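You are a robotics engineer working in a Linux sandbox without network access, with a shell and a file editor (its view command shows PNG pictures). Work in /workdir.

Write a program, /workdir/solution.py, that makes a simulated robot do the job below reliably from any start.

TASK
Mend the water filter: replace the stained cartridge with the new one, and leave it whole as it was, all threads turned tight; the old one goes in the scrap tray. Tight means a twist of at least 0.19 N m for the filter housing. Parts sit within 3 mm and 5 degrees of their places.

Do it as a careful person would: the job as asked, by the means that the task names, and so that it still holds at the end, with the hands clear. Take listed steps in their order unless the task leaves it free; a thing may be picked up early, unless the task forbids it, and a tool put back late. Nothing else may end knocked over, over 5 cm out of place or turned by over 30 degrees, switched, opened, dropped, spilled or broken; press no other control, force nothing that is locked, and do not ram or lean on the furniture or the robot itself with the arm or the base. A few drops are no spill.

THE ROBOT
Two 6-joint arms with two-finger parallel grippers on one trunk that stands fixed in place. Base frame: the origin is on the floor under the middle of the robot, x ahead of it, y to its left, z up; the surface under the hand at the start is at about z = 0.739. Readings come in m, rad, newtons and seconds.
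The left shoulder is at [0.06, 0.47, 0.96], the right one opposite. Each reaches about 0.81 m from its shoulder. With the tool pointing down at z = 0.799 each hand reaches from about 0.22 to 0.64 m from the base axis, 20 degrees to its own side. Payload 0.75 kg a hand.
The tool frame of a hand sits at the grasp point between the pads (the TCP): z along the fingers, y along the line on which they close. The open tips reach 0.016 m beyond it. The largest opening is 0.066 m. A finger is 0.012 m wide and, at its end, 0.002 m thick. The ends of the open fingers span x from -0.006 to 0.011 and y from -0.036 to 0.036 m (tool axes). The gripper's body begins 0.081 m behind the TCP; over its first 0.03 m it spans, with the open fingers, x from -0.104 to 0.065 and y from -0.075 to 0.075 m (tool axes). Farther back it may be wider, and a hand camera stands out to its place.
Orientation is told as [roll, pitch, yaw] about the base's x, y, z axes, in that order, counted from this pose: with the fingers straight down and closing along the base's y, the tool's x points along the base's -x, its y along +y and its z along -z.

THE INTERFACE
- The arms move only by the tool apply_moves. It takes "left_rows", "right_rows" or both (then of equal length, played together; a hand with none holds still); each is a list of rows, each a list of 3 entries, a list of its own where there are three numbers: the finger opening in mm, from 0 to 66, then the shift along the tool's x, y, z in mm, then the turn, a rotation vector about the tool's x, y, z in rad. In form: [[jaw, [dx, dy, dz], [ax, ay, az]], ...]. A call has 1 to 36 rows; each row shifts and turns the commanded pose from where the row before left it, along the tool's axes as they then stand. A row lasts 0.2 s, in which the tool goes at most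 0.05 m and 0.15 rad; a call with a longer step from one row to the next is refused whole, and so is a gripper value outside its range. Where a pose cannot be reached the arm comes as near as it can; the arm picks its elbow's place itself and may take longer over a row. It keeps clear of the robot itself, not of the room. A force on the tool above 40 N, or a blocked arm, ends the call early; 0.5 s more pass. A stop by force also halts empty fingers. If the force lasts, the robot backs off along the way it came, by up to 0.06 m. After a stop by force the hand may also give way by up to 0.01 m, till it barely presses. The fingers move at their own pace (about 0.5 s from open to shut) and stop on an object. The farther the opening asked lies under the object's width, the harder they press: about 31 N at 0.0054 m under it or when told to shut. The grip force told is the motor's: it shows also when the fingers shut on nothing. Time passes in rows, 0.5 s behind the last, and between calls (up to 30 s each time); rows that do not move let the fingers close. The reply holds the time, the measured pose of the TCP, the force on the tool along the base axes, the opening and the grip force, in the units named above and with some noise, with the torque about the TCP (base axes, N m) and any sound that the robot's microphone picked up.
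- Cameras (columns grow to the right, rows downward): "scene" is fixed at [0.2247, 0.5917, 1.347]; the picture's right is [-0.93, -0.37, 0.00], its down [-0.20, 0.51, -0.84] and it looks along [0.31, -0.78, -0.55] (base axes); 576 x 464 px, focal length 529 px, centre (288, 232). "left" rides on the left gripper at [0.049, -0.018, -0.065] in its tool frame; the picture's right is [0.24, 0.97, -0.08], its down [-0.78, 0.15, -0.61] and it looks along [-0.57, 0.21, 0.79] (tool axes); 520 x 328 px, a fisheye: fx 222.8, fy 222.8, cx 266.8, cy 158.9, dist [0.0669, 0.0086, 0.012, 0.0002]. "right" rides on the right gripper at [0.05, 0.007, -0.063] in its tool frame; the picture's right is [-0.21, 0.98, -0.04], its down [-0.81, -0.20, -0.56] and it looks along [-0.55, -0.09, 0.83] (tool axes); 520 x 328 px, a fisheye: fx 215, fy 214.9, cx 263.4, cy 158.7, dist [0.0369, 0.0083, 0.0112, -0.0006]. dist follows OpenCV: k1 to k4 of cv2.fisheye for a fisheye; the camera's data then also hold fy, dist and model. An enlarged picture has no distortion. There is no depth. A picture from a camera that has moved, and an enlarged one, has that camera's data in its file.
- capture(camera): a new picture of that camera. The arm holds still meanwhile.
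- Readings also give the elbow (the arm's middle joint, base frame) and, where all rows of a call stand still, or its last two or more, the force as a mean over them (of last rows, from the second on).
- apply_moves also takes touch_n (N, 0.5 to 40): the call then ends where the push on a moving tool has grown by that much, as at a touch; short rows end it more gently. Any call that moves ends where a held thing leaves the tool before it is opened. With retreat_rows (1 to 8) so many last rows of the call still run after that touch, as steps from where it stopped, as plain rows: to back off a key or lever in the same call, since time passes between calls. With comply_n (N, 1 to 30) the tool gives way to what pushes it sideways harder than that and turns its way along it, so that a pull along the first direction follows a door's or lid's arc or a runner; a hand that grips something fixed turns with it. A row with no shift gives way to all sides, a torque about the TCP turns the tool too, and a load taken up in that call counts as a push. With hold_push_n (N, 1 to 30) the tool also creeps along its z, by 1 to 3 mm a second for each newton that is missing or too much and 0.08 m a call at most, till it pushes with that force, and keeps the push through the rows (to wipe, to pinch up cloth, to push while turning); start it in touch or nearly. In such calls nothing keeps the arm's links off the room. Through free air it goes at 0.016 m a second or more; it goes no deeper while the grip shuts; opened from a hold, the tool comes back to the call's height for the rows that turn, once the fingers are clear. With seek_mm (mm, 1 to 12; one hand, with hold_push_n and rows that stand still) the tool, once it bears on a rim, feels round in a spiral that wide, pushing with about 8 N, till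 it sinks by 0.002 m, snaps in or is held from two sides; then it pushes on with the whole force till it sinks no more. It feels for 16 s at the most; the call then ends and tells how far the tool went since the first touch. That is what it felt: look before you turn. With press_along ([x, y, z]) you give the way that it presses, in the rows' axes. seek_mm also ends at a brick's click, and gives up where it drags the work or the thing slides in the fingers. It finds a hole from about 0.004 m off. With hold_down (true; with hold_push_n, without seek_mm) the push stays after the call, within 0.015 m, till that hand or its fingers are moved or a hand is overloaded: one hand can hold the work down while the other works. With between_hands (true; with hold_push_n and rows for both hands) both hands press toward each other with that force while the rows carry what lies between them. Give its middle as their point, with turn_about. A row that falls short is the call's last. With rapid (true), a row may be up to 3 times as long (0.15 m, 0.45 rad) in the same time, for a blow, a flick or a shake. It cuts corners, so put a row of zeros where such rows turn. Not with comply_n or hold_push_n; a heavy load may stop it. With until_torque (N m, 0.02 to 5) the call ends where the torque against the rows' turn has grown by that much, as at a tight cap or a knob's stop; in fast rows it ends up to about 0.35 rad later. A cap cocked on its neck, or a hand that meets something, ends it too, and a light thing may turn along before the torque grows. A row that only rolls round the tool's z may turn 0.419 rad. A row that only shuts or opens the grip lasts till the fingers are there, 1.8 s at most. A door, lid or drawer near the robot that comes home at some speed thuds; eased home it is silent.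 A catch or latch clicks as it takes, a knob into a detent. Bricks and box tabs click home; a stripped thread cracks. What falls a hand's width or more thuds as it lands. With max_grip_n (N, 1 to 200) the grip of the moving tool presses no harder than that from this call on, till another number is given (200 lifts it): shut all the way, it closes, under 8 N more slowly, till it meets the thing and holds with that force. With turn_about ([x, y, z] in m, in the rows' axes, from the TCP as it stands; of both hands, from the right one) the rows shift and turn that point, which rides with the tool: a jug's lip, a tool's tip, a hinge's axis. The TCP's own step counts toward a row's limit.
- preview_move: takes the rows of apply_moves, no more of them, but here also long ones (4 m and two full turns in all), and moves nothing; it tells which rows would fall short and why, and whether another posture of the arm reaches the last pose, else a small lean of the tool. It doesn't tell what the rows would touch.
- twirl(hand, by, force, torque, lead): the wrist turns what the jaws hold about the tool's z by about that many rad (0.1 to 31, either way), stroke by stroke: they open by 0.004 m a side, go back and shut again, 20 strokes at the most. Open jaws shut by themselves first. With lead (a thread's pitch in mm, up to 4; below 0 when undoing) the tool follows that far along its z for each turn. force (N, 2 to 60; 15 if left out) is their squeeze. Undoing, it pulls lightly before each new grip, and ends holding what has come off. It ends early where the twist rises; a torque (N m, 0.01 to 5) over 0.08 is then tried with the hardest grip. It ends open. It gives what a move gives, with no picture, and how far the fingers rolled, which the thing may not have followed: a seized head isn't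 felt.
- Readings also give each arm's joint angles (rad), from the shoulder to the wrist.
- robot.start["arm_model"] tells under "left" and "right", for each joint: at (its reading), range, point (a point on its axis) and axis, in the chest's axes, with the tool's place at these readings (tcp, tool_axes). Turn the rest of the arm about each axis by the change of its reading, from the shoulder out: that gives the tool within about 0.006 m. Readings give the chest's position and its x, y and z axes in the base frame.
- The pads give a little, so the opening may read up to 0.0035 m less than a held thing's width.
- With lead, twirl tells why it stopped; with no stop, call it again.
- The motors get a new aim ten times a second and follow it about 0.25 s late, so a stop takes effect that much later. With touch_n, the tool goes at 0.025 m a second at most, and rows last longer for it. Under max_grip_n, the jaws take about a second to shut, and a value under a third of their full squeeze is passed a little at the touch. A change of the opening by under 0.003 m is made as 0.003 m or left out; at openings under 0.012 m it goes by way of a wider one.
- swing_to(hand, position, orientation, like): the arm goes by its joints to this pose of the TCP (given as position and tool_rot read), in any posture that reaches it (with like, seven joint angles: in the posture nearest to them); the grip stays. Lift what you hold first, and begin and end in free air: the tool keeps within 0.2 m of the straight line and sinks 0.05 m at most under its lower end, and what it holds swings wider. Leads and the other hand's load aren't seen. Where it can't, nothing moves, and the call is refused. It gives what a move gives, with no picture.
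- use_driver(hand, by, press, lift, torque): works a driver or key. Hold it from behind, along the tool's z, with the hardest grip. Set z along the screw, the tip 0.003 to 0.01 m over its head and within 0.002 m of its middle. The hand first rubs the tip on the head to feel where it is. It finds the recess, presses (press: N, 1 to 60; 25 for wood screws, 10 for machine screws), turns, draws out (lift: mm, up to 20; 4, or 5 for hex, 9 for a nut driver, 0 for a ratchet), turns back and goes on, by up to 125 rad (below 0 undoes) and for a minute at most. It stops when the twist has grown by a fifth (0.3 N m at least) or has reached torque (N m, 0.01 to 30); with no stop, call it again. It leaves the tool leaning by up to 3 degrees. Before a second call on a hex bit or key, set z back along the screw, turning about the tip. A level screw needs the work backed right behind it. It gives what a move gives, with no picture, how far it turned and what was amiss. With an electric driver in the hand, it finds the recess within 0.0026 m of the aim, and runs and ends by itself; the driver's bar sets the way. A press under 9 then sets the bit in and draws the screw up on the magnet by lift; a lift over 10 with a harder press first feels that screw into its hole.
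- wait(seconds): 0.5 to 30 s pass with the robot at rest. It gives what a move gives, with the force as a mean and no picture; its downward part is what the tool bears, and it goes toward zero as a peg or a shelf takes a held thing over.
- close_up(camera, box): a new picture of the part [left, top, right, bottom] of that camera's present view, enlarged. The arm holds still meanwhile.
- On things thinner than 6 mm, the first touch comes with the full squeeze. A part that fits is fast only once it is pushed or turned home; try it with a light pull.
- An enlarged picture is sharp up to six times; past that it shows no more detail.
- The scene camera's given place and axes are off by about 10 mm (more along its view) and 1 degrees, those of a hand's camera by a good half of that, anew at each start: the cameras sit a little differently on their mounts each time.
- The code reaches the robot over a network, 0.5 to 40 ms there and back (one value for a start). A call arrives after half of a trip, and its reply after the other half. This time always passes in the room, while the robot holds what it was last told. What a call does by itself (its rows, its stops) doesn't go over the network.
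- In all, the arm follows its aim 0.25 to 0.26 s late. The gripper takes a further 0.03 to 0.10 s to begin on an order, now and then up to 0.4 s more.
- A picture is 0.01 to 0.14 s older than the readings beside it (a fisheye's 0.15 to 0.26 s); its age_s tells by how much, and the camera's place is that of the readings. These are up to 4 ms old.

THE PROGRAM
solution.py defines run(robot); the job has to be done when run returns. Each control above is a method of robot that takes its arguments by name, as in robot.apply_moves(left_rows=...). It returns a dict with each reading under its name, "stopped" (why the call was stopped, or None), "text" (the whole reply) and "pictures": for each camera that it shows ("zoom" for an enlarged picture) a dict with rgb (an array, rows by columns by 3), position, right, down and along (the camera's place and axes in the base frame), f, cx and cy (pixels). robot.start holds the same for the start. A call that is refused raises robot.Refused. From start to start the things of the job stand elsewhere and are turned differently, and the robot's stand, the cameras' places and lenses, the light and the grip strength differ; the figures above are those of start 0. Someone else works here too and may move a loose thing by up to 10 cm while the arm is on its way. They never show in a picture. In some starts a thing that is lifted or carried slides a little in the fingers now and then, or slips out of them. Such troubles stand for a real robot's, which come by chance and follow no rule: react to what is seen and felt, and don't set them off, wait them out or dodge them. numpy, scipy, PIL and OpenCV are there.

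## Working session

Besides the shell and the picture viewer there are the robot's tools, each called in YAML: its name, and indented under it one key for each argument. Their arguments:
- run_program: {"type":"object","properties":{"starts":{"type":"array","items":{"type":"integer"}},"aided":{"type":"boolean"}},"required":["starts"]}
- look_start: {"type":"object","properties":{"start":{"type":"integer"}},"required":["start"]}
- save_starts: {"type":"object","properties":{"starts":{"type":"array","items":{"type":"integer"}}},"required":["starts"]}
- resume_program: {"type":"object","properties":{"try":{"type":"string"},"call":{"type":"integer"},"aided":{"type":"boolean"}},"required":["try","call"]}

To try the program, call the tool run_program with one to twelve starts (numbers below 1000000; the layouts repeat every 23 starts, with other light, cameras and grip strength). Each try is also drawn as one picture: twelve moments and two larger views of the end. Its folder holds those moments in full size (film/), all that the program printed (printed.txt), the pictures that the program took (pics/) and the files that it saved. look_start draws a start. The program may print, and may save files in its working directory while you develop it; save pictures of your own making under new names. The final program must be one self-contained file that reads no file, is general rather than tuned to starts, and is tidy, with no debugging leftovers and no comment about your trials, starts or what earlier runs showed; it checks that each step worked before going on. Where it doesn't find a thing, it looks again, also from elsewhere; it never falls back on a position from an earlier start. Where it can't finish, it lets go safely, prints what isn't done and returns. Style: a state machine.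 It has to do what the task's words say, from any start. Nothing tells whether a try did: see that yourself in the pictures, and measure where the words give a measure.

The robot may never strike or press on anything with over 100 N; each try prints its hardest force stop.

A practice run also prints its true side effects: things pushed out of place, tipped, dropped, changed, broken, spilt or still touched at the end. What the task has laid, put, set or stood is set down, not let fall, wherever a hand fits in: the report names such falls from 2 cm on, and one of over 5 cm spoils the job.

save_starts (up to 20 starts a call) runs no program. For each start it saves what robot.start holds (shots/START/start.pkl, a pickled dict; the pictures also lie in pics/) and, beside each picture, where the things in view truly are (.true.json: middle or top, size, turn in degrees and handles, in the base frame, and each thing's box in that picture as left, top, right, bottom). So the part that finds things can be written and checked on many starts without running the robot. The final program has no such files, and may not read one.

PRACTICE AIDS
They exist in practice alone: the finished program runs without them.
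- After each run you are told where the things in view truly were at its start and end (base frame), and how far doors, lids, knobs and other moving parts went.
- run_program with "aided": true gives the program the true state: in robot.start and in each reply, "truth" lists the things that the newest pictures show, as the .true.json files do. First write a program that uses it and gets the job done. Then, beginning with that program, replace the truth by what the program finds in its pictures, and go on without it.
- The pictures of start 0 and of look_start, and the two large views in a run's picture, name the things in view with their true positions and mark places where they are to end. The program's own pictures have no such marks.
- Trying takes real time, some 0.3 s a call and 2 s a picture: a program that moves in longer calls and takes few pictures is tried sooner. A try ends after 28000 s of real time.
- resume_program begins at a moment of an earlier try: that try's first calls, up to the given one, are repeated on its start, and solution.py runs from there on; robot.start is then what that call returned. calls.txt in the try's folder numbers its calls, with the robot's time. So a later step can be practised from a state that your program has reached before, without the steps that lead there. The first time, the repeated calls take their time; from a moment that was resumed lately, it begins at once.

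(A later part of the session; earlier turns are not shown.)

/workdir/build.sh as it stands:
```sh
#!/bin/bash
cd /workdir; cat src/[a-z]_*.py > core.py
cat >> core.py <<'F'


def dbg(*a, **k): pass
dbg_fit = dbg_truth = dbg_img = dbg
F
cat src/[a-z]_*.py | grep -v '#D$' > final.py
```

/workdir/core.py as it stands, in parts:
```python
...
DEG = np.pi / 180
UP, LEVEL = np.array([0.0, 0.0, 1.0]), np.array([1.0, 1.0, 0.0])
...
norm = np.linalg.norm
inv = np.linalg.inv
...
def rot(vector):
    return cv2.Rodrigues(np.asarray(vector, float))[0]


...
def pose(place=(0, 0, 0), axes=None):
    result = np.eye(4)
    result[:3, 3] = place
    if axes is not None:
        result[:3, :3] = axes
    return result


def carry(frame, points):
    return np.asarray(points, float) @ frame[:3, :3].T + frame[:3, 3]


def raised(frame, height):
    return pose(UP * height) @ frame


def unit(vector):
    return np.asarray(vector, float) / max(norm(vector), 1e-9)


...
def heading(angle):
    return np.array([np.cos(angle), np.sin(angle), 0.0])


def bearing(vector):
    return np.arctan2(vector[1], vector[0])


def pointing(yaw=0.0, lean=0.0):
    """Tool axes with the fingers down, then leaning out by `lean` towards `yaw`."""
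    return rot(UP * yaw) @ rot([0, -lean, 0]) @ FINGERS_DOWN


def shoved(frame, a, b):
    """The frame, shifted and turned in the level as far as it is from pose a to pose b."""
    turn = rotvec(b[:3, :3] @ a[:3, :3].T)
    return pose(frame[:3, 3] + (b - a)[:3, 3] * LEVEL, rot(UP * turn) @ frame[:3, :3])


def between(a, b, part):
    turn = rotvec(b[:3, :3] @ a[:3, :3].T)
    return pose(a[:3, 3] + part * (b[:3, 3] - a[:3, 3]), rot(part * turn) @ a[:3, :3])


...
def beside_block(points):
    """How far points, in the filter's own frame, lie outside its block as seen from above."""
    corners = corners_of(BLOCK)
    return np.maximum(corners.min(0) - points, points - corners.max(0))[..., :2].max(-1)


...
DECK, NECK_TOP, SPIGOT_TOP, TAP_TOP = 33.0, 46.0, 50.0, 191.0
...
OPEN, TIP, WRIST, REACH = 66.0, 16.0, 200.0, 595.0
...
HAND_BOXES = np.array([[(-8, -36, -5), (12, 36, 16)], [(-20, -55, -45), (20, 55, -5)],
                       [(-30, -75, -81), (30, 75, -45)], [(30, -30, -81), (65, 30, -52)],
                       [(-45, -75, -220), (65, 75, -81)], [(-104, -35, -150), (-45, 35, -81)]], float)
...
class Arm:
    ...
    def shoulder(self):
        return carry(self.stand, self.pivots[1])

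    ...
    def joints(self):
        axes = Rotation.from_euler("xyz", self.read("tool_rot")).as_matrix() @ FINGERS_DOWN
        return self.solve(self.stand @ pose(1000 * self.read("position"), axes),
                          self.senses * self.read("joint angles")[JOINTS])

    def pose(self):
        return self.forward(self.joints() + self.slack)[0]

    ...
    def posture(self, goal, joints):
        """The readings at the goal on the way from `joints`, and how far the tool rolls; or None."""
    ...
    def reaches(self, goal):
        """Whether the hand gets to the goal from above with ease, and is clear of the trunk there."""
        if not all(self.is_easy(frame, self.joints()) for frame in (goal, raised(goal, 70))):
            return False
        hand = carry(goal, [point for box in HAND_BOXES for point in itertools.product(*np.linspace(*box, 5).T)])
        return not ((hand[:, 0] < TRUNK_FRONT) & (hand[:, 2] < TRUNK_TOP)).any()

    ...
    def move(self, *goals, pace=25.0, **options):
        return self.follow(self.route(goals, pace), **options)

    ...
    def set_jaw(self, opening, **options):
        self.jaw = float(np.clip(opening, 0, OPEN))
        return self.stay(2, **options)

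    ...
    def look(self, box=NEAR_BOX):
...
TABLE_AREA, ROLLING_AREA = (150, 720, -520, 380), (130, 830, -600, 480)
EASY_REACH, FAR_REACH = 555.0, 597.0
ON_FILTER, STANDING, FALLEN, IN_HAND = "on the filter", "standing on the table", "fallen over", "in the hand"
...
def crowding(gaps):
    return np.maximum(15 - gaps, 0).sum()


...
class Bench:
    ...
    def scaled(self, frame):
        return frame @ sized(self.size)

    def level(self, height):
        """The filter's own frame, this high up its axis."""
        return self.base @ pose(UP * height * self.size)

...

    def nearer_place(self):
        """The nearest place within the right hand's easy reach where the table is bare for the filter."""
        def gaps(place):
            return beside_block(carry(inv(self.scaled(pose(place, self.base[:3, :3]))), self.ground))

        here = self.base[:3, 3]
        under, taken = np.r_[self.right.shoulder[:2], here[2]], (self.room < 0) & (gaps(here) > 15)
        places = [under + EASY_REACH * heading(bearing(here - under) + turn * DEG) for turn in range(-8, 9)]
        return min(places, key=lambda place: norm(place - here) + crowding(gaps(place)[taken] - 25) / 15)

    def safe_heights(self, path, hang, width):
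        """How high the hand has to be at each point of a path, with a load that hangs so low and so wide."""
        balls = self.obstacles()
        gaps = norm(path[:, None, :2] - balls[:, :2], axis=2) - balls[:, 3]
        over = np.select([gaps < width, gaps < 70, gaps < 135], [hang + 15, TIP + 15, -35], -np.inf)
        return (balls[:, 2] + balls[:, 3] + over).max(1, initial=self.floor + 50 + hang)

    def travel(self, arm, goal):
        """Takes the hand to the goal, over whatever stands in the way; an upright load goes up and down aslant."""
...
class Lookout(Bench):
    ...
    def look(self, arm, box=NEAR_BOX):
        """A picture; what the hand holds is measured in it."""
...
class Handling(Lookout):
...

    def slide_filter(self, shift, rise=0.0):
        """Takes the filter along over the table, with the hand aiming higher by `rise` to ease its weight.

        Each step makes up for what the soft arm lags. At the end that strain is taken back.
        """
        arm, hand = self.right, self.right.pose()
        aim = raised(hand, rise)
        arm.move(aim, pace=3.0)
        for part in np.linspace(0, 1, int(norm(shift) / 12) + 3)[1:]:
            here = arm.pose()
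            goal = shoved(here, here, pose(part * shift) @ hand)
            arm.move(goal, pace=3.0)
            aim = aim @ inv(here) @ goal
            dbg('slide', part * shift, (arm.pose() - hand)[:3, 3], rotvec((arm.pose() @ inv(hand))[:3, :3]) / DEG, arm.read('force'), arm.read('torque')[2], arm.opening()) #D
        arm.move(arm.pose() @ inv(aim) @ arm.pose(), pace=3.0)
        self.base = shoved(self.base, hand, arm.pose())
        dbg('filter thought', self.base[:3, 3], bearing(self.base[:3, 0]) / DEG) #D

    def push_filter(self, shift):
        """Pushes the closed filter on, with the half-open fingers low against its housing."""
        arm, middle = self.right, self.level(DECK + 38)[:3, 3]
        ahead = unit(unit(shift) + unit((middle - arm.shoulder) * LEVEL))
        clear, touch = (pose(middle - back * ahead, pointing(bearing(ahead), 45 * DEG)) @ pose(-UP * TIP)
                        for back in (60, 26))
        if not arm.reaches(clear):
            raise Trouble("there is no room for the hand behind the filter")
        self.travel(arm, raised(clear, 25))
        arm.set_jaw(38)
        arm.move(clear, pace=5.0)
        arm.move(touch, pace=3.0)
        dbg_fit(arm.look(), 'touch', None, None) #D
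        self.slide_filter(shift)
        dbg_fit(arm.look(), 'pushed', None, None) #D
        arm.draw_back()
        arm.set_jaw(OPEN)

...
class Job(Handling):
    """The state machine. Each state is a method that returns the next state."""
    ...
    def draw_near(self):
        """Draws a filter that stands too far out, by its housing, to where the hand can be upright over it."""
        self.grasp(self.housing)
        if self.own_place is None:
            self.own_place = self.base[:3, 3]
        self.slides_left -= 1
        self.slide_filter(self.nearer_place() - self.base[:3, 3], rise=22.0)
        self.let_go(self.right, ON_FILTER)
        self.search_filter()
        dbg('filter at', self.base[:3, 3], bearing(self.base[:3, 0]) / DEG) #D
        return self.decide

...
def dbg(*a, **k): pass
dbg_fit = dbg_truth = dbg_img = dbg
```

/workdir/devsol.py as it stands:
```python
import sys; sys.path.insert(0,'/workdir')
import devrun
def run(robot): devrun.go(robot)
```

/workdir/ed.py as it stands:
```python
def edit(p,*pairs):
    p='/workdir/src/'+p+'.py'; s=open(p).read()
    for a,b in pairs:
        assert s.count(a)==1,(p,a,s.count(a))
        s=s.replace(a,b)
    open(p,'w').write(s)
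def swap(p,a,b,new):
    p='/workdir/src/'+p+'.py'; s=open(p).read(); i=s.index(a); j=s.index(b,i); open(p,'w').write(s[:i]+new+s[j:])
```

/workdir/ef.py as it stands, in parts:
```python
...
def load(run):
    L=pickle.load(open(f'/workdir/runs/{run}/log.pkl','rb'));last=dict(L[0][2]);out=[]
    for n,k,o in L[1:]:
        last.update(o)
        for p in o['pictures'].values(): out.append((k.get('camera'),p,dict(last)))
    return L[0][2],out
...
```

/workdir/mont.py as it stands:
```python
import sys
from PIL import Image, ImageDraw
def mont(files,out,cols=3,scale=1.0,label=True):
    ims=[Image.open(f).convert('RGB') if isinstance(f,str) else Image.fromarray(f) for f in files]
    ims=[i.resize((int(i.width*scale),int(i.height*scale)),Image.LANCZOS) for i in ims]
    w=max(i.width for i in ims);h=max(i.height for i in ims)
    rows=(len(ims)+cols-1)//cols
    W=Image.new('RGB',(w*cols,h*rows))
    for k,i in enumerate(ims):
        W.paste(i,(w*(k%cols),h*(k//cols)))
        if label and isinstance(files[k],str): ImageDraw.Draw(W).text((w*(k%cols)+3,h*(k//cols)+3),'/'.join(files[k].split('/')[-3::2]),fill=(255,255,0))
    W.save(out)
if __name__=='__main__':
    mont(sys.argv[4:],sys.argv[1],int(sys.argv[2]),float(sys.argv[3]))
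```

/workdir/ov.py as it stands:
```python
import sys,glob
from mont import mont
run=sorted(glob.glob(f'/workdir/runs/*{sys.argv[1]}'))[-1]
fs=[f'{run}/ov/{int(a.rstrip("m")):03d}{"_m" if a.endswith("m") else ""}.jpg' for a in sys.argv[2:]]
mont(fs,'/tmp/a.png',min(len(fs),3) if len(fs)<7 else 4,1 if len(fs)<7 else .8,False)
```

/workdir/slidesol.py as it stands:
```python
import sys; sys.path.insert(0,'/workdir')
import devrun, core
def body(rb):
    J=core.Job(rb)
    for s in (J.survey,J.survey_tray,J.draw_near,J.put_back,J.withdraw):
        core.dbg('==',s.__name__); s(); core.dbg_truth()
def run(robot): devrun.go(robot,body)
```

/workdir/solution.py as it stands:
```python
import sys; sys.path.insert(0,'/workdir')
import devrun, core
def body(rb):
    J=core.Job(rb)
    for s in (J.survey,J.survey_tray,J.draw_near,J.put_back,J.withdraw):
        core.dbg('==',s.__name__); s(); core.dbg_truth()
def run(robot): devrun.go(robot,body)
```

```bash
cd /workdir && cat > t15.py <<'F'
import pickle
from core import *
np.set_printoptions(precision=2,suppress=True)
class R: pass
log=pickle.load(open('runs/053_start12/log.pkl','rb')); r=R(); r.start=log[0][2]
j=Job(r); j.link.readings.update(log[-1][2]); a=j.right; j.size=1.055; j.floor=746; j.base=pose((358,2,746),rot(UP*-100*DEG))
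for h in (71,85):
 m=j.level(h)[:3,3]
 for lean in (25,30,35,40,45):
  for yaw in (47,58,70):
    out=[]
    for back in (50,26):
        g=pose(m-back*heading(yaw*DEG),pointing(yaw*DEG,lean*DEG))@pose(-UP*TIP)
        hand = carry(g, [point for box in HAND_BOXES for point in itertools.product(*np.linspace(*box, 9).T)])
        p=a.posture(g,a.joints())
        body=hand[2*729:]; body=body[body[:,2]<746+172+3]
        out+= [a.reaches(g),p and p[0][[2,3,4]],round(hand[hand[:,2]<870,0].min()),'gap',round(norm(body[:,:2]-m[:2],axis=1).min()-31)]
    print(h,lean,yaw,*out)
F
python t15.py
```

```text
71 25 47 True [ 1.79 -0.22  0.49] 232 gap 18 True [ 1.68 -0.2   0.53] 248 gap -6
71 25 58 True [1.8  0.01 0.46] 239 gap 18 True [1.69 0.01 0.51] 252 gap -6
71 25 70 True [1.78 0.25 0.49] 252 gap 18 True [1.67 0.22 0.54] 260 gap -6
71 30 47 True [ 1.86 -0.37  0.36] 227 gap 24 True [ 1.76 -0.32  0.4 ] 244 gap 0
71 30 58 False [1.88 0.01 0.31] 236 gap 24 True [1.77 0.01 0.36] 248 gap 0
71 30 70 True [1.86 0.42 0.37] 250 gap 24 True [1.75 0.36 0.41] 258 gap 0
71 35 47 False [ 1.94 -0.68  0.25] 195 gap 29 False [ 1.83 -0.55  0.28] 211 gap 5
71 35 58 False [1.95 0.03 0.17] 210 gap 29 False [1.85 0.02 0.21] 223 gap 5
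71 35 70 False [1.93 0.73 0.27] 233 gap 29 False [1.83 0.61 0.29] 241 gap 5
71 40 47 False [ 2.   -1.27  0.19] 185 gap 35 False [ 1.9  -1.08  0.19] 201 gap 11
71 40 58 False [2.02 0.16 0.02] 203 gap 35 False [1.92 0.07 0.07] 215 gap 11
71 40 70 False [1.99 1.3  0.21] 228 gap 35 False [1.9  1.1  0.22] 236 gap 11
71 45 47 False None 174 gap 41 False None 191 gap 17
71 45 58 False [ 2.08 -0.04 -0.13] 194 gap 41 False [ 1.98 -0.06 -0.08] 207 gap 17
71 45 70 False None 223 gap 41 False None 231 gap 17
85 25 47 True [ 1.78 -0.21  0.52] 242 gap 18 True [ 1.67 -0.18  0.57] 259 gap -6
85 25 58 True [1.79 0.01 0.5 ] 260 gap 18 True [1.68 0.01 0.54] 272 gap -6
85 25 70 True [1.77 0.24 0.53] 276 gap 18 True [1.66 0.21 0.58] 285 gap -6
85 30 47 True [ 1.86 -0.34  0.4 ] 238 gap 24 True [ 1.75 -0.29  0.44] 254 gap 0
85 30 58 True [1.87 0.01 0.35] 256 gap 24 True [1.76 0.01 0.4 ] 269 gap 0
85 30 70 True [1.85 0.38 0.41] 275 gap 24 True [1.75 0.33 0.45] 283 gap 0
85 35 47 False [ 1.93 -0.59  0.28] 228 gap 29 False [ 1.83 -0.49  0.31] 245 gap 5
85 35 58 False [1.95 0.02 0.21] 236 gap 29 False [1.84 0.02 0.25] 249 gap 5
85 35 70 False [1.92 0.64 0.3 ] 250 gap 29 False [1.82 0.54 0.33] 258 gap 5
85 40 47 False [ 2.   -1.11  0.2 ] 193 gap 35 False [ 1.9  -0.91  0.21] 209 gap 11
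85 40 58 False [2.02 0.08 0.06] 208 gap 35 False [1.91 0.05 0.11] 221 gap 11
85 40 70 False [1.99 1.13 0.23] 232 gap 35 False [1.89 0.95 0.24] 240 gap 11
85 45 47 False None 191 gap 41 False None 207 gap 17
85 45 58 False [ 2.08 -0.06 -0.09] 207 gap 41 False [ 1.98 -0.12 -0.04] 220 gap 17
85 45 70 False None 231 gap 41 False [1.94 1.47 0.22] 239 gap 17
```

```bash
cd /workdir && python - <<'F'
from ed import *
swap('g_hands','    def push_filter(','        dbg_fit(arm.look(), \'touch\'','''    def push_filter(self, shift):
        """Pushes the closed filter on, with the half-open fingers against the side of its housing."""
        arm, middle = self.right, self.level(DECK + 52)[:3, 3]
        ahead = unit(unit(shift) + 2 * unit((middle - arm.shoulder) * LEVEL))
        clear, touch = (pose(middle - back * ahead, pointing(bearing(ahead), 28 * DEG)) @ pose(-UP * TIP)
                        for back in (55, 27))
        self.travel(arm, raised(clear, 100))
        arm.set_jaw(32)
        arm.move(clear, pace=8.0)
        arm.move(touch, pace=3.0)
''')
F
./build.sh; cp slidesol.py solution.py
```

```text
(no output)
```

run_program:
  starts: [12,58,81]
  aided: true

```text
start 12: the program ran to its end; ended at 138 s after 102 calls; force stops 0; side effects: none; picture: runs/054_start12/film.png
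truly, at the start (base frame, m): new cartridge middle [0.424, -0.122, 0.801], turned -37.0 degrees; filter housing middle [0.437, 0.039, 0.848], turned -97.0 degrees; stained cartridge middle [0.437, 0.039, 0.836], turned -97.0 degrees; scrap top [0.556, 0.314, 0.747], turned -95.0 degrees; water filter middle [0.454, 0.1, 0.845], turned -97.0 degrees; scrap tray middle [0.556, 0.314, 0.76], turned -95.0 degrees
truly, at the end (base frame, m): new cartridge middle [0.424, -0.122, 0.801], turned -37.0 degrees; filter housing middle [0.436, 0.038, 0.849], turned -79.0 degrees; stained cartridge middle [0.436, 0.038, 0.836], turned -84.0 degrees; scrap top [0.556, 0.314, 0.747], turned -95.0 degrees; water filter middle [0.438, 0.102, 0.845], turned -84.0 degrees; caddy shelf middle [0.46, -0.454, 0.761], turned -101.0 degrees; scrap tray middle [0.556, 0.314, 0.76], turned -95.0 degrees; sample bag middle [0.637, -0.415, 0.829]; top nut middle [0.417, 0.558, 0.752], turned -127.0 degrees

start 58: the program ran to its end; ended at 140 s after 102 calls; force stops 0; side effects: none; picture: runs/054_start58/film.png
truly, at the start (base frame, m): new cartridge middle [0.424, -0.122, 0.801], turned -37.0 degrees; centring cap middle [0.437, 0.039, 0.897], turned -97.0 degrees; filter housing middle [0.437, 0.039, 0.848], turned -97.0 degrees; stained cartridge middle [0.437, 0.039, 0.836], turned -97.0 degrees; scrap top [0.555, 0.314, 0.747], turned -95.0 degrees; water filter middle [0.454, 0.101, 0.845], turned -97.0 degrees
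truly, at the end (base frame, m): new cartridge middle [0.424, -0.122, 0.801], turned -37.0 degrees; centring cap middle [0.434, 0.038, 0.897], turned -82.0 degrees; filter housing middle [0.435, 0.038, 0.849], turned -79.0 degrees; stained cartridge middle [0.435, 0.038, 0.836], turned -82.0 degrees; scrap top [0.555, 0.314, 0.747], turned -95.0 degrees; water filter middle [0.436, 0.102, 0.845], turned -82.0 degrees; caddy shelf middle [0.461, -0.454, 0.761], turned -101.0 degrees; scrap tray middle [0.555, 0.314, 0.76], turned -95.0 degrees; sample bag middle [0.637, -0.415, 0.829]; top nut middle [0.417, 0.558, 0.752], turned -127.0 degrees

start 81: the program ran to its end; ended at 126 s after 93 calls; force stops 0; side effects: none; picture: runs/054_start81/film.png
truly, at the start (base frame, m): new cartridge middle [0.424, -0.122, 0.801], turned -37.0 degrees; filter housing middle [0.437, 0.039, 0.848], turned -97.0 degrees; stained cartridge middle [0.437, 0.039, 0.836], turned -97.0 degrees; scrap top [0.555, 0.314, 0.747], turned -95.0 degrees; water filter middle [0.454, 0.101, 0.845], turned -97.0 degrees; scrap tray middle [0.555, 0.314, 0.76], turned -95.0 degrees
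truly, at the end (base frame, m): new cartridge middle [0.424, -0.122, 0.801], turned -37.0 degrees; centring cap middle [0.433, 0.037, 0.897], turned -87.0 degrees; filter housing middle [0.434, 0.036, 0.849], turned -83.0 degrees; stained cartridge middle [0.434, 0.036, 0.836], turned -86.0 degrees; scrap top [0.555, 0.314, 0.747], turned -95.0 degrees; water filter middle [0.439, 0.1, 0.845], turned -86.0 degrees; caddy shelf middle [0.461, -0.454, 0.761], turned -101.0 degrees; scrap tray middle [0.555, 0.314, 0.76], turned -95.0 degrees; sample bag middle [0.637, -0.415, 0.829]; top nut middle [0.417, 0.558, 0.752], turned -127.0 degrees
```

```bash
cd /workdir && for s in 12 58 81; do sed -n '/== put_back/,$p' runs/054_start$s/dbg.txt | cut -c1-160 | grep -v "File\|^    [a-z(]\|true stained\|true cen\|grasp miss\|true new" | head -60; done | awk 'NR<34 || !/^slide/'; python ov.py 054_start12 $(grep "touch\|pushed" runs/054_start12/dbg.txt | awk '{print $2}')
```

```text
== put_back
slide [ 9.09  4.94 -0.  ] [ 0.93  1.12 -1.33] [-0.98  1.07 -0.57] [-15.9 -23.4   9.8] -0.27 33.300000000000004
slide [18.19  9.88 -0.  ] [15.81 12.31 -3.  ] [-1.33  0.97  1.28] [-13.7 -20.3   4.7] 0.0 33.300000000000004
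slide [27.28 14.82 -0.  ] [20.35 16.39 -3.32] [-1.65  1.05  1.06] [-14.9 -19.9   5.9] 0.14 33.300000000000004
slide [36.37 19.75 -0.  ] [33.43 25.24 -3.69] [-1.65  0.94  0.87] [-15.  -16.6   4.7] 0.17 32.9
slide [45.46 24.69 -0.  ] [40.84 28.52 -3.66] [-1.68  0.97  0.95] [-17.5 -15.4   4. ] 0.29 32.9
slide [54.56 29.63 -0.  ] [50.05 32.43 -3.22] [-1.6   1.05  0.62] [-15.8 -14.6   4.1] 0.33 32.599999999999994
slide [63.65 34.57 -0.  ] [64.45 35.5  -2.5 ] [-1.56  1.26 -0.23] [-16.3 -14.1   2.7] 0.32 32.599999999999994
slide [72.74 39.51 -0.  ] [74.01 37.29 -2.23] [-1.28  1.29 -0.24] [-16.3 -14.4   3.8] 0.32 32.2
filter thought [431.56  43.29 746.14] -100.04976634978115
filter at [432.09  42.96 745.91] [433.72  42.12 745.02] -82.18511975975942
   true filter housing [0.436, 0.038, 0.849] -79.0 0 [0.779, 0.918]
   true water filter [0.438, 0.102, 0.845] -84.0 0 [0.743, 0.947]
== withdraw
== put_back
slide [ 8.72  5.05 -0.  ] [ 2.43  0.74 -2.52] [-0.99  0.87 -0.41] [-11.8 -18.2   7.1] -0.18 33.2
slide [17.44 10.09 -0.  ] [14.55 10.53 -5.22] [-1.56  0.99  0.7 ] [-14.4 -18.6   6. ] -0.11 33.5
slide [26.15 15.14 -0.  ] [22.81 17.18 -5.98] [-1.94  1.04  1.04] [-14.3 -19.1   5.1] 0.03 33.300000000000004
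slide [34.87 20.19 -0.  ] [31.81 23.61 -5.92] [-1.84  1.23  0.94] [-13.7 -17.1   4.1] 0.11 33.2
slide [43.59 25.23 -0.  ] [39.01 28.29 -5.97] [-1.67  1.25  0.73] [-13.9 -16.2   3.2] 0.15 33.2
slide [52.31 30.28 -0.  ] [48.96 32.93 -5.46] [-1.87  1.17  0.5 ] [-15.5 -15.4   3.8] 0.26 32.4
slide [61.03 35.33 -0.  ] [59.77 37.17 -4.7 ] [-1.85  1.16  0.53] [-15.8 -14.6   2.4] 0.32 32.300000000000004
slide [69.74 40.37 -0.  ] [70.37 40.2  -4.46] [-1.72  1.22 -0.13] [-15.6 -14.8   2.7] 0.3 32.2
filter thought [433.83  43.74 747.43] -97.65746481746022
filter at [431.23  43.37 747.25] [433.62  43.08 745.97] -81.0109879044237
   true filter housing [0.435, 0.038, 0.849] -79.0 0 [0.779, 0.918]
   true water filter [0.436, 0.102, 0.845] -82.0 0 [0.743, 0.947]
== withdraw
== put_back
slide [ 8.11  5.55 -0.  ] [ 2.02  0.64 -5.55] [-1.47  0.8   0.18] [-11.3 -18.    5.4] -0.09 32.800000000000004
slide [16.22 11.11 -0.  ] [15.13 12.95 -5.83] [-1.45  0.79  0.51] [-12.4 -18.1   3.4] -0.03 33.099999999999994
slide [24.33 16.66 -0.  ] [20.91 17.9  -5.83] [-1.68  1.12  0.42] [-13.5 -18.2   4.5] 0.05 33.5
slide [32.44 22.22 -0.  ] [29.28 24.76 -5.74] [-1.82  1.11  0.52] [-13.7 -16.8   3.2] 0.1 33.099999999999994
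filter thought [432.01  43.62 745.56] -99.04985753956798
filter at [429.52  42.66 745.13] [433.42  43.55 743.31] -85.13063927125667
   true filter housing [0.434, 0.036, 0.849] -83.0 0 [0.779, 0.918]
   true water filter [0.439, 0.1, 0.845] -86.0 0 [0.743, 0.947]
== withdraw
```

View /tmp/a.png

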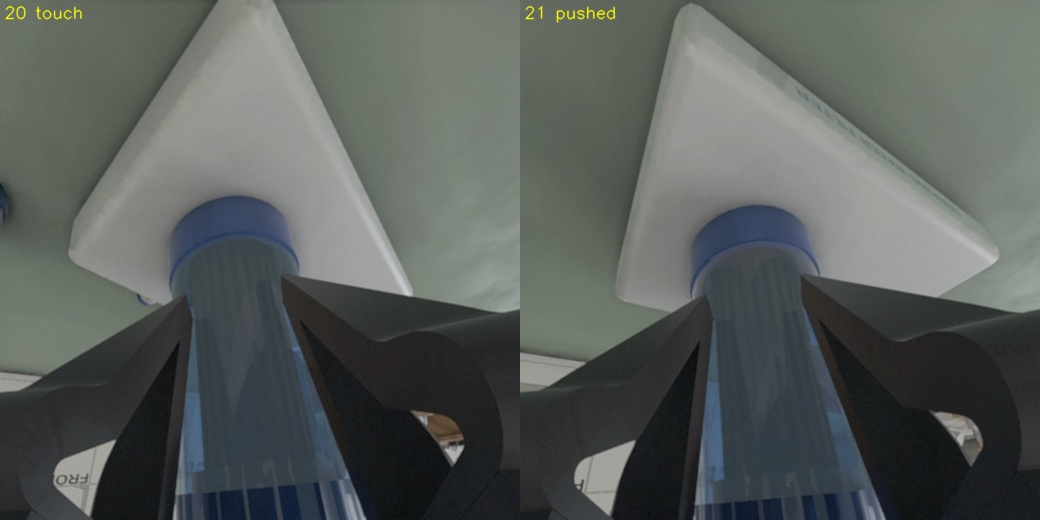

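```bash
cd /workdir && python - <<'F'
from ed import *
swap('f_cell','    def nearer_place(','    def safe_heights(','''    def nearer_pose(self):
        """Where, on bare table, the filter is in the right hand's easy reach; its block trails on the way."""
        def dragged(place):
            return pose(place, rot(UP * carry(inv(self.base), place)[1] / TRAIL) @ self.base[:3, :3])

        def gaps(frame):
            return beside_block(carry(inv(self.scaled(frame)), self.ground))

        here = self.base[:3, 3]
        under, taken = np.r_[self.right.shoulder[:2], here[2]], (self.room < 0) & (gaps(self.base) > 15)
        frames = [dragged(under + EASY_REACH * heading(bearing(here - under) + turn * DEG)) for turn in range(-8, 9)]
        return min(frames, key=lambda frame: norm(frame[:3, 3] - here) + crowding(gaps(frame)[taken] - 25) / 15)

''')
edit('f_cell',('EASY_REACH, FAR_REACH = 555.0, 597.0','EASY_REACH, FAR_REACH, TRAIL = 555.0, 597.0, 300.0'))
edit('g_hands',('''    def slide_filter(self, shift, rise=0.0):
        """Takes the filter along over the table, with''','''    def slide_filter(self, frame, rise=0.0):
        """Slides the filter over the table to `frame`, with'''),
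('int(norm(shift) / 12)','int(norm((frame - self.base)[:3, 3]) / 12)'),
('pose(part * shift) @ hand)','shoved(hand, self.base, between(self.base, frame, part)))'),
("dbg('slide', part * shift,","dbg('slide',"),
('self.slide_filter(shift)','self.slide_filter(pose(shift) @ self.base)'),
("        dbg_fit(arm.look(), 'touch', None, None) #D\n",""),("        dbg_fit(arm.look(), 'pushed', None, None) #D\n",""))
edit('h_job',('self.nearer_place() - self.base[:3, 3]','self.nearer_pose()'))
F
./build.sh; cp devsol.py solution.py
```

```text
(no output)
```

run_program:
  starts: [12,35,58,81,36,39,41,42,43,44]
  aided: true

```text
start 12: the program ran to its end; ended at 706 s after 529 calls; force stops 0; side effects: none; picture: runs/055_start12/film.png
truly, at the start (base frame, m): new cartridge middle [0.424, -0.122, 0.801], turned -37.0 degrees; filter housing middle [0.437, 0.039, 0.848], turned -97.0 degrees; stained cartridge middle [0.437, 0.039, 0.836], turned -97.0 degrees; scrap top [0.556, 0.314, 0.747], turned -95.0 degrees; water filter middle [0.454, 0.1, 0.845], turned -97.0 degrees; scrap tray middle [0.556, 0.314, 0.76], turned -95.0 degrees
truly, at the end (base frame, m): new cartridge middle [0.436, 0.039, 0.836], turned -6.0 degrees; filter housing middle [0.436, 0.039, 0.849], turned 41.0 degrees; stained cartridge middle [0.549, 0.312, 0.769], turned -5.0 degrees; scrap top [0.556, 0.314, 0.747], turned -95.0 degrees; water filter middle [0.452, 0.101, 0.845], turned -96.0 degrees; caddy shelf middle [0.46, -0.454, 0.761], turned -101.0 degrees; scrap tray middle [0.556, 0.314, 0.76], turned -95.0 degrees; sample bag middle [0.637, -0.415, 0.829]; top nut middle [0.417, 0.558, 0.752], turned -127.0 degrees
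The housing is tightened with 0.37 N m.
The filter is mended and the stained cartridge is in the scrap tray.

start 35: the program ran to its end; ended at 713 s after 514 calls; force stops 0; side effects: none; picture: runs/055_start35/film.png
truly, at the start (base frame, m): new cartridge middle [0.424, -0.122, 0.801], turned -37.0 degrees; filter housing middle [0.437, 0.039, 0.848], turned -97.0 degrees; stained cartridge middle [0.437, 0.039, 0.836], turned -97.0 degrees; scrap top [0.556, 0.314, 0.747], turned -95.0 degrees; water filter middle [0.454, 0.1, 0.845], turned -97.0 degrees
truly, at the end (base frame, m): new cartridge middle [0.433, 0.037, 0.836], turned -6.0 degrees; filter housing middle [0.433, 0.037, 0.849], turned 42.0 degrees; stained cartridge middle [0.55, 0.314, 0.769], turned -5.0 degrees; scrap top [0.556, 0.314, 0.747], turned -95.0 degrees; water filter middle [0.45, 0.099, 0.845], turned -98.0 degrees; caddy shelf middle [0.46, -0.454, 0.761], turned -101.0 degrees; scrap tray middle [0.556, 0.314, 0.76], turned -95.0 degrees; sample bag middle [0.637, -0.415, 0.829]; top nut middle [0.417, 0.558, 0.752], turned -127.0 degrees
park: the right arm was stopped: stopped in row 8 (right hand): the held thing left the tool; the commanded pose is now the measured one
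The housing is tightened with 0.37 N m.
The filter is mended and the stained cartridge is in the scrap tray.

start 58: the program ran to its end; ended at 703 s after 517 calls; force stops 0; side effects: none; picture: runs/055_start58/film.png
truly, at the start (base frame, m): new cartridge middle [0.424, -0.122, 0.801], turned -37.0 degrees; centring cap middle [0.437, 0.039, 0.897], turned -97.0 degrees; filter housing middle [0.437, 0.039, 0.848], turned -97.0 degrees; stained cartridge middle [0.437, 0.039, 0.836], turned -97.0 degrees; scrap top [0.555, 0.314, 0.747], turned -95.0 degrees; water filter middle [0.454, 0.101, 0.845], turned -97.0 degrees
truly, at the end (base frame, m): new cartridge middle [0.433, 0.038, 0.836], turned -13.0 degrees; centring cap middle [0.433, 0.038, 0.897], turned -100.0 degrees; filter housing middle [0.433, 0.038, 0.848], turned 33.0 degrees; stained cartridge middle [0.549, 0.312, 0.769], turned -5.0 degrees; scrap top [0.555, 0.314, 0.747], turned -95.0 degrees; water filter middle [0.451, 0.1, 0.845], turned -98.0 degrees; caddy shelf middle [0.461, -0.454, 0.761], turned -101.0 degrees; scrap tray middle [0.555, 0.314, 0.76], turned -95.0 degrees; sample bag middle [0.637, -0.415, 0.829]; top nut middle [0.417, 0.558, 0.752], turned -127.0 degrees
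The housing is tightened with 0.37 N m.
The filter is mended and the stained cartridge is in the scrap tray.

start 81: the program ran to its end; ended at 673 s after 495 calls; force stops 0; side effects: none; picture: runs/055_start81/film.png
truly, at the start (base frame, m): new cartridge middle [0.424, -0.122, 0.801], turned -37.0 degrees; filter housing middle [0.437, 0.039, 0.848], turned -97.0 degrees; stained cartridge middle [0.437, 0.039, 0.836], turned -97.0 degrees; scrap top [0.555, 0.314, 0.747], turned -95.0 degrees; water filter middle [0.454, 0.101, 0.845], turned -97.0 degrees; scrap tray middle [0.555, 0.314, 0.76], turned -95.0 degrees
truly, at the end (base frame, m): new cartridge middle [0.435, 0.038, 0.836], turned -10.0 degrees; filter housing middle [0.435, 0.038, 0.849], turned 42.0 degrees; stained cartridge middle [0.551, 0.314, 0.768], turned -5.0 degrees; scrap top [0.555, 0.314, 0.747], turned -95.0 degrees; water filter middle [0.452, 0.1, 0.845], turned -98.0 degrees; caddy shelf middle [0.461, -0.454, 0.761], turned -101.0 degrees; scrap tray middle [0.555, 0.314, 0.76], turned -95.0 degrees; sample bag middle [0.637, -0.415, 0.829]
The housing is tightened with 0.37 N m.
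The filter is mended and the stained cartridge is in the scrap tray.

start 36: the program ran to its end; ended at 538 s after 423 calls; force stops 0; side effects: none; picture: runs/055_start36/film.png
truly, at the start (base frame, m): new cartridge middle [0.431, -0.383, 0.794], turned 180.0 degrees; filter housing middle [0.439, -0.157, 0.838], turned -79.0 degrees; stained cartridge middle [0.439, -0.157, 0.826], turned -79.0 degrees; scrap top [0.533, 0.082, 0.747], turned -84.0 degrees; water filter middle [0.436, -0.1, 0.835], turned -79.0 degrees; scrap tray middle [0.533, 0.082, 0.761], turned -84.0 degrees
truly, at the end (base frame, m): new cartridge middle [0.439, -0.157, 0.826], turned -154.0 degrees; filter housing middle [0.439, -0.157, 0.838], turned -169.0 degrees; stained cartridge middle [0.532, 0.082, 0.766], turned -18.0 degrees; scrap top [0.533, 0.082, 0.747], turned -84.0 degrees; water filter middle [0.436, -0.1, 0.835], turned -79.0 degrees; top nut middle [0.467, 0.324, 0.752], turned -58.0 degrees; thrust collar middle [0.478, 0.424, 0.748], turned -83.0 degrees; crank grip middle [0.589, 0.361, 0.762], turned -45.0 degrees; scrap tray middle [0.533, 0.082, 0.761], turned -84.0 degrees; ring burr middle [0.522, 0.499, 0.753], turned -88.0 degrees
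The housing is tightened with 0.36 N m.
The filter is mended and the stained cartridge is in the scrap tray.

start 39: the program ran to its end; ended at 693 s after 544 calls; force stops 0; side effects: none; picture: runs/055_start39/film.png
truly, at the start (base frame, m): new cartridge middle [0.399, -0.185, 0.796], turned 73.0 degrees; filter housing middle [0.491, -0.088, 0.844], turned -82.0 degrees; stained cartridge middle [0.491, -0.088, 0.831], turned -82.0 degrees; scrap top [0.556, 0.204, 0.743], turned -85.0 degrees; water filter middle [0.491, -0.024, 0.841], turned -82.0 degrees; scrap tray middle [0.556, 0.204, 0.757], turned -85.0 degrees
truly, at the end (base frame, m): new cartridge middle [0.484, -0.093, 0.831], turned 72.0 degrees; filter housing middle [0.484, -0.093, 0.844], turned 64.0 degrees; stained cartridge middle [0.552, 0.199, 0.764], turned 5.0 degrees; scrap top [0.556, 0.204, 0.743], turned -85.0 degrees; water filter middle [0.488, -0.029, 0.841], turned -86.0 degrees; scrap tray middle [0.556, 0.204, 0.757], turned -85.0 degrees; thrust collar middle [0.429, 0.527, 0.745], turned -109.0 degrees; top nut middle [0.528, 0.481, 0.748], turned -71.0 degrees
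The housing is tightened with 0.36 N m.
The filter is mended and the stained cartridge is in the scrap tray.

start 41: the program ran to its end; ended at 617 s after 463 calls; force stops 0; side effects: none; picture: runs/055_start41/film.png
truly, at the start (base frame, m): new cartridge middle [0.525, -0.204, 0.784], turned -63.0 degrees; filter housing middle [0.423, -0.045, 0.827], turned -101.0 degrees; stained cartridge middle [0.423, -0.045, 0.816], turned -101.0 degrees; scrap top [0.486, 0.235, 0.738], turned -90.0 degrees; water filter middle [0.441, 0.009, 0.824], turned -101.0 degrees; scrap tray middle [0.486, 0.235, 0.752], turned -90.0 degrees; leaflet middle [0.716, 0.06, 0.866], turned -101.0 degrees
truly, at the end (base frame, m): new cartridge middle [0.424, -0.045, 0.816], turned -47.0 degrees; filter housing middle [0.424, -0.045, 0.827], turned 103.0 degrees; stained cartridge middle [0.478, 0.233, 0.757], turned 0.0 degrees; scrap top [0.486, 0.235, 0.738], turned -90.0 degrees; scrap tray middle [0.486, 0.235, 0.752], turned -90.0 degrees; water filter middle [0.441, 0.009, 0.824], turned -100.0 degrees
The housing is tightened with 0.36 N m.
The filter is mended and the stained cartridge is in the scrap tray.

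start 42: the program ran to its end; ended at 581 s after 441 calls; force stops 0; side effects: none; picture: runs/055_start42/film.png
truly, at the start (base frame, m): new cartridge middle [0.263, -0.251, 0.799], turned 154.0 degrees; filter housing middle [0.393, -0.081, 0.845], turned -82.0 degrees; stained cartridge middle [0.393, -0.081, 0.833], turned -82.0 degrees; scrap top [0.524, 0.176, 0.748], turned -96.0 degrees; water filter middle [0.393, -0.02, 0.842], turned -82.0 degrees; scrap tray middle [0.524, 0.176, 0.761], turned -96.0 degrees; leaflet middle [0.701, -0.021, 0.87], turned -91.0 degrees
truly, at the end (base frame, m): new cartridge middle [0.394, -0.081, 0.833], turned 157.0 degrees; filter housing middle [0.393, -0.081, 0.845], turned -102.0 degrees; stained cartridge middle [0.518, 0.174, 0.768], turned -5.0 degrees; scrap top [0.524, 0.176, 0.748], turned -96.0 degrees; water filter middle [0.393, -0.02, 0.842], turned -82.0 degrees; scrap tray middle [0.524, 0.176, 0.761], turned -96.0 degrees; top nut middle [0.492, 0.421, 0.754], turned -138.0 degrees; thrust collar middle [0.434, 0.48, 0.75], turned -82.0 degrees; crank grip middle [0.501, 0.497, 0.762], turned -131.0 degrees
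The housing is tightened with 0.37 N m.
The filter is mended and the stained cartridge is in the scrap tray.

start 43: the program ran to its end; ended at 600 s after 452 calls; force stops 0; side effects: none; picture: runs/055_start43/film.png
truly, at the start (base frame, m): new cartridge middle [0.483, -0.271, 0.791], turned 133.0 degrees; filter housing middle [0.463, -0.091, 0.834], turned -85.0 degrees; stained cartridge middle [0.463, -0.091, 0.823], turned -85.0 degrees; scrap top [0.656, 0.144, 0.743], turned -99.0 degrees; water filter middle [0.466, -0.033, 0.831], turned -85.0 degrees; scrap tray middle [0.656, 0.144, 0.757], turned -99.0 degrees; leaflet middle [0.746, -0.219, 0.878], turned -96.0 degrees; top nut middle [0.478, 0.441, 0.749], turned -85.0 degrees
truly, at the end (base frame, m): new cartridge middle [0.463, -0.091, 0.823], turned 151.0 degrees; filter housing middle [0.463, -0.091, 0.834], turned 59.0 degrees; stained cartridge middle [0.66, 0.143, 0.762], turned -9.0 degrees; scrap top [0.648, 0.147, 0.743], turned -99.0 degrees; water filter middle [0.467, -0.033, 0.831], turned -85.0 degrees; top nut middle [0.478, 0.441, 0.749], turned -85.0 degrees; thrust collar middle [0.471, 0.518, 0.745], turned -51.0 degrees
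The housing is tightened with 0.36 N m.
The filter is mended and the stained cartridge is in the scrap tray.

start 44: the program ran to its end; ended at 650 s after 497 calls; force stops 0; side effects: none; picture: runs/055_start44/film.png
truly, at the start (base frame, m): new cartridge middle [0.48, -0.218, 0.803], turned 75.0 degrees; filter housing middle [0.48, -0.077, 0.852], turned -85.0 degrees; stained cartridge middle [0.48, -0.077, 0.839], turned -85.0 degrees; scrap top [0.574, 0.235, 0.749], turned -102.0 degrees; water filter middle [0.483, -0.012, 0.849], turned -85.0 degrees; scrap tray middle [0.574, 0.235, 0.763], turned -102.0 degrees; sample bag middle [0.621, -0.47, 0.821]
truly, at the end (base frame, m): new cartridge middle [0.474, -0.081, 0.839], turned 85.0 degrees; filter housing middle [0.474, -0.081, 0.852], turned 78.0 degrees; stained cartridge middle [0.568, 0.236, 0.77], turned -12.0 degrees; scrap top [0.574, 0.235, 0.749], turned -102.0 degrees; water filter middle [0.481, -0.016, 0.849], turned -88.0 degrees; scrap tray middle [0.574, 0.235, 0.763], turned -102.0 degrees
The housing is tightened with 0.36 N m.
The filter is mended and the stained cartridge is in the scrap tray.
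```

```bash
cd /workdir && cp -r src src_v55 && cat build.sh && ./build.sh && awk 'length>120' final.py | head; wc -l final.py; python -m pyflakes final.py 2>&1 | head; sed -n 1,60p src/a_geom.py
```

```text
#!/bin/bash
cd /workdir; cat src/[a-z]_*.py > core.py
cat >> core.py <<'F'


def dbg(*a, **k): pass
dbg_fit = dbg_truth = dbg_img = dbg
F
cat src/[a-z]_*.py | grep -v '#D$' > final.py
2052 final.py
python3.13: No module named pyflakes
"""Mends the water filter.

The right hand unscrews the housing and stands it and the centring cap on the table. It passes
the stained cartridge to the left hand, which lays it in the scrap tray. It then fits the new
cartridge, the cap and the housing, and turns the housing tight. All is found, and each step
checked, by fitting the parts' outlines in the hand cameras' pictures. `Job` is the state machine.
"""

import itertools
import operator
from collections import namedtuple

import cv2
import numpy as np
from scipy.ndimage import map_coordinates
from scipy.optimize import least_squares
from scipy.spatial.transform import Rotation

# ---------------------------------------------------------------- geometry
# Lengths are in mm and angles in rad. A pose is a 4 x 4 matrix.

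DEG = np.pi / 180
UP, LEVEL = np.array([0.0, 0.0, 1.0]), np.array([1.0, 1.0, 0.0])
FINGERS_DOWN = np.diag([-1.0, 1.0, -1.0])
norm = np.linalg.norm
inv = np.linalg.inv
first = operator.itemgetter(0)


def rot(vector):
    return cv2.Rodrigues(np.asarray(vector, float))[0]


def rotvec(matrix):
    return Rotation.from_matrix(matrix).as_rotvec()


def pose(place=(0, 0, 0), axes=None):
    result = np.eye(4)
    result[:3, 3] = place
    if axes is not None:
        result[:3, :3] = axes
    return result


def carry(frame, points):
    return np.asarray(points, float) @ frame[:3, :3].T + frame[:3, 3]


def raised(frame, height):
    return pose(UP * height) @ frame


def unit(vector):
    return np.asarray(vector, float) / max(norm(vector), 1e-9)


def angle_between(a, b):
    return np.arctan2(norm(np.cross(a, b)), np.dot(a, b))
```

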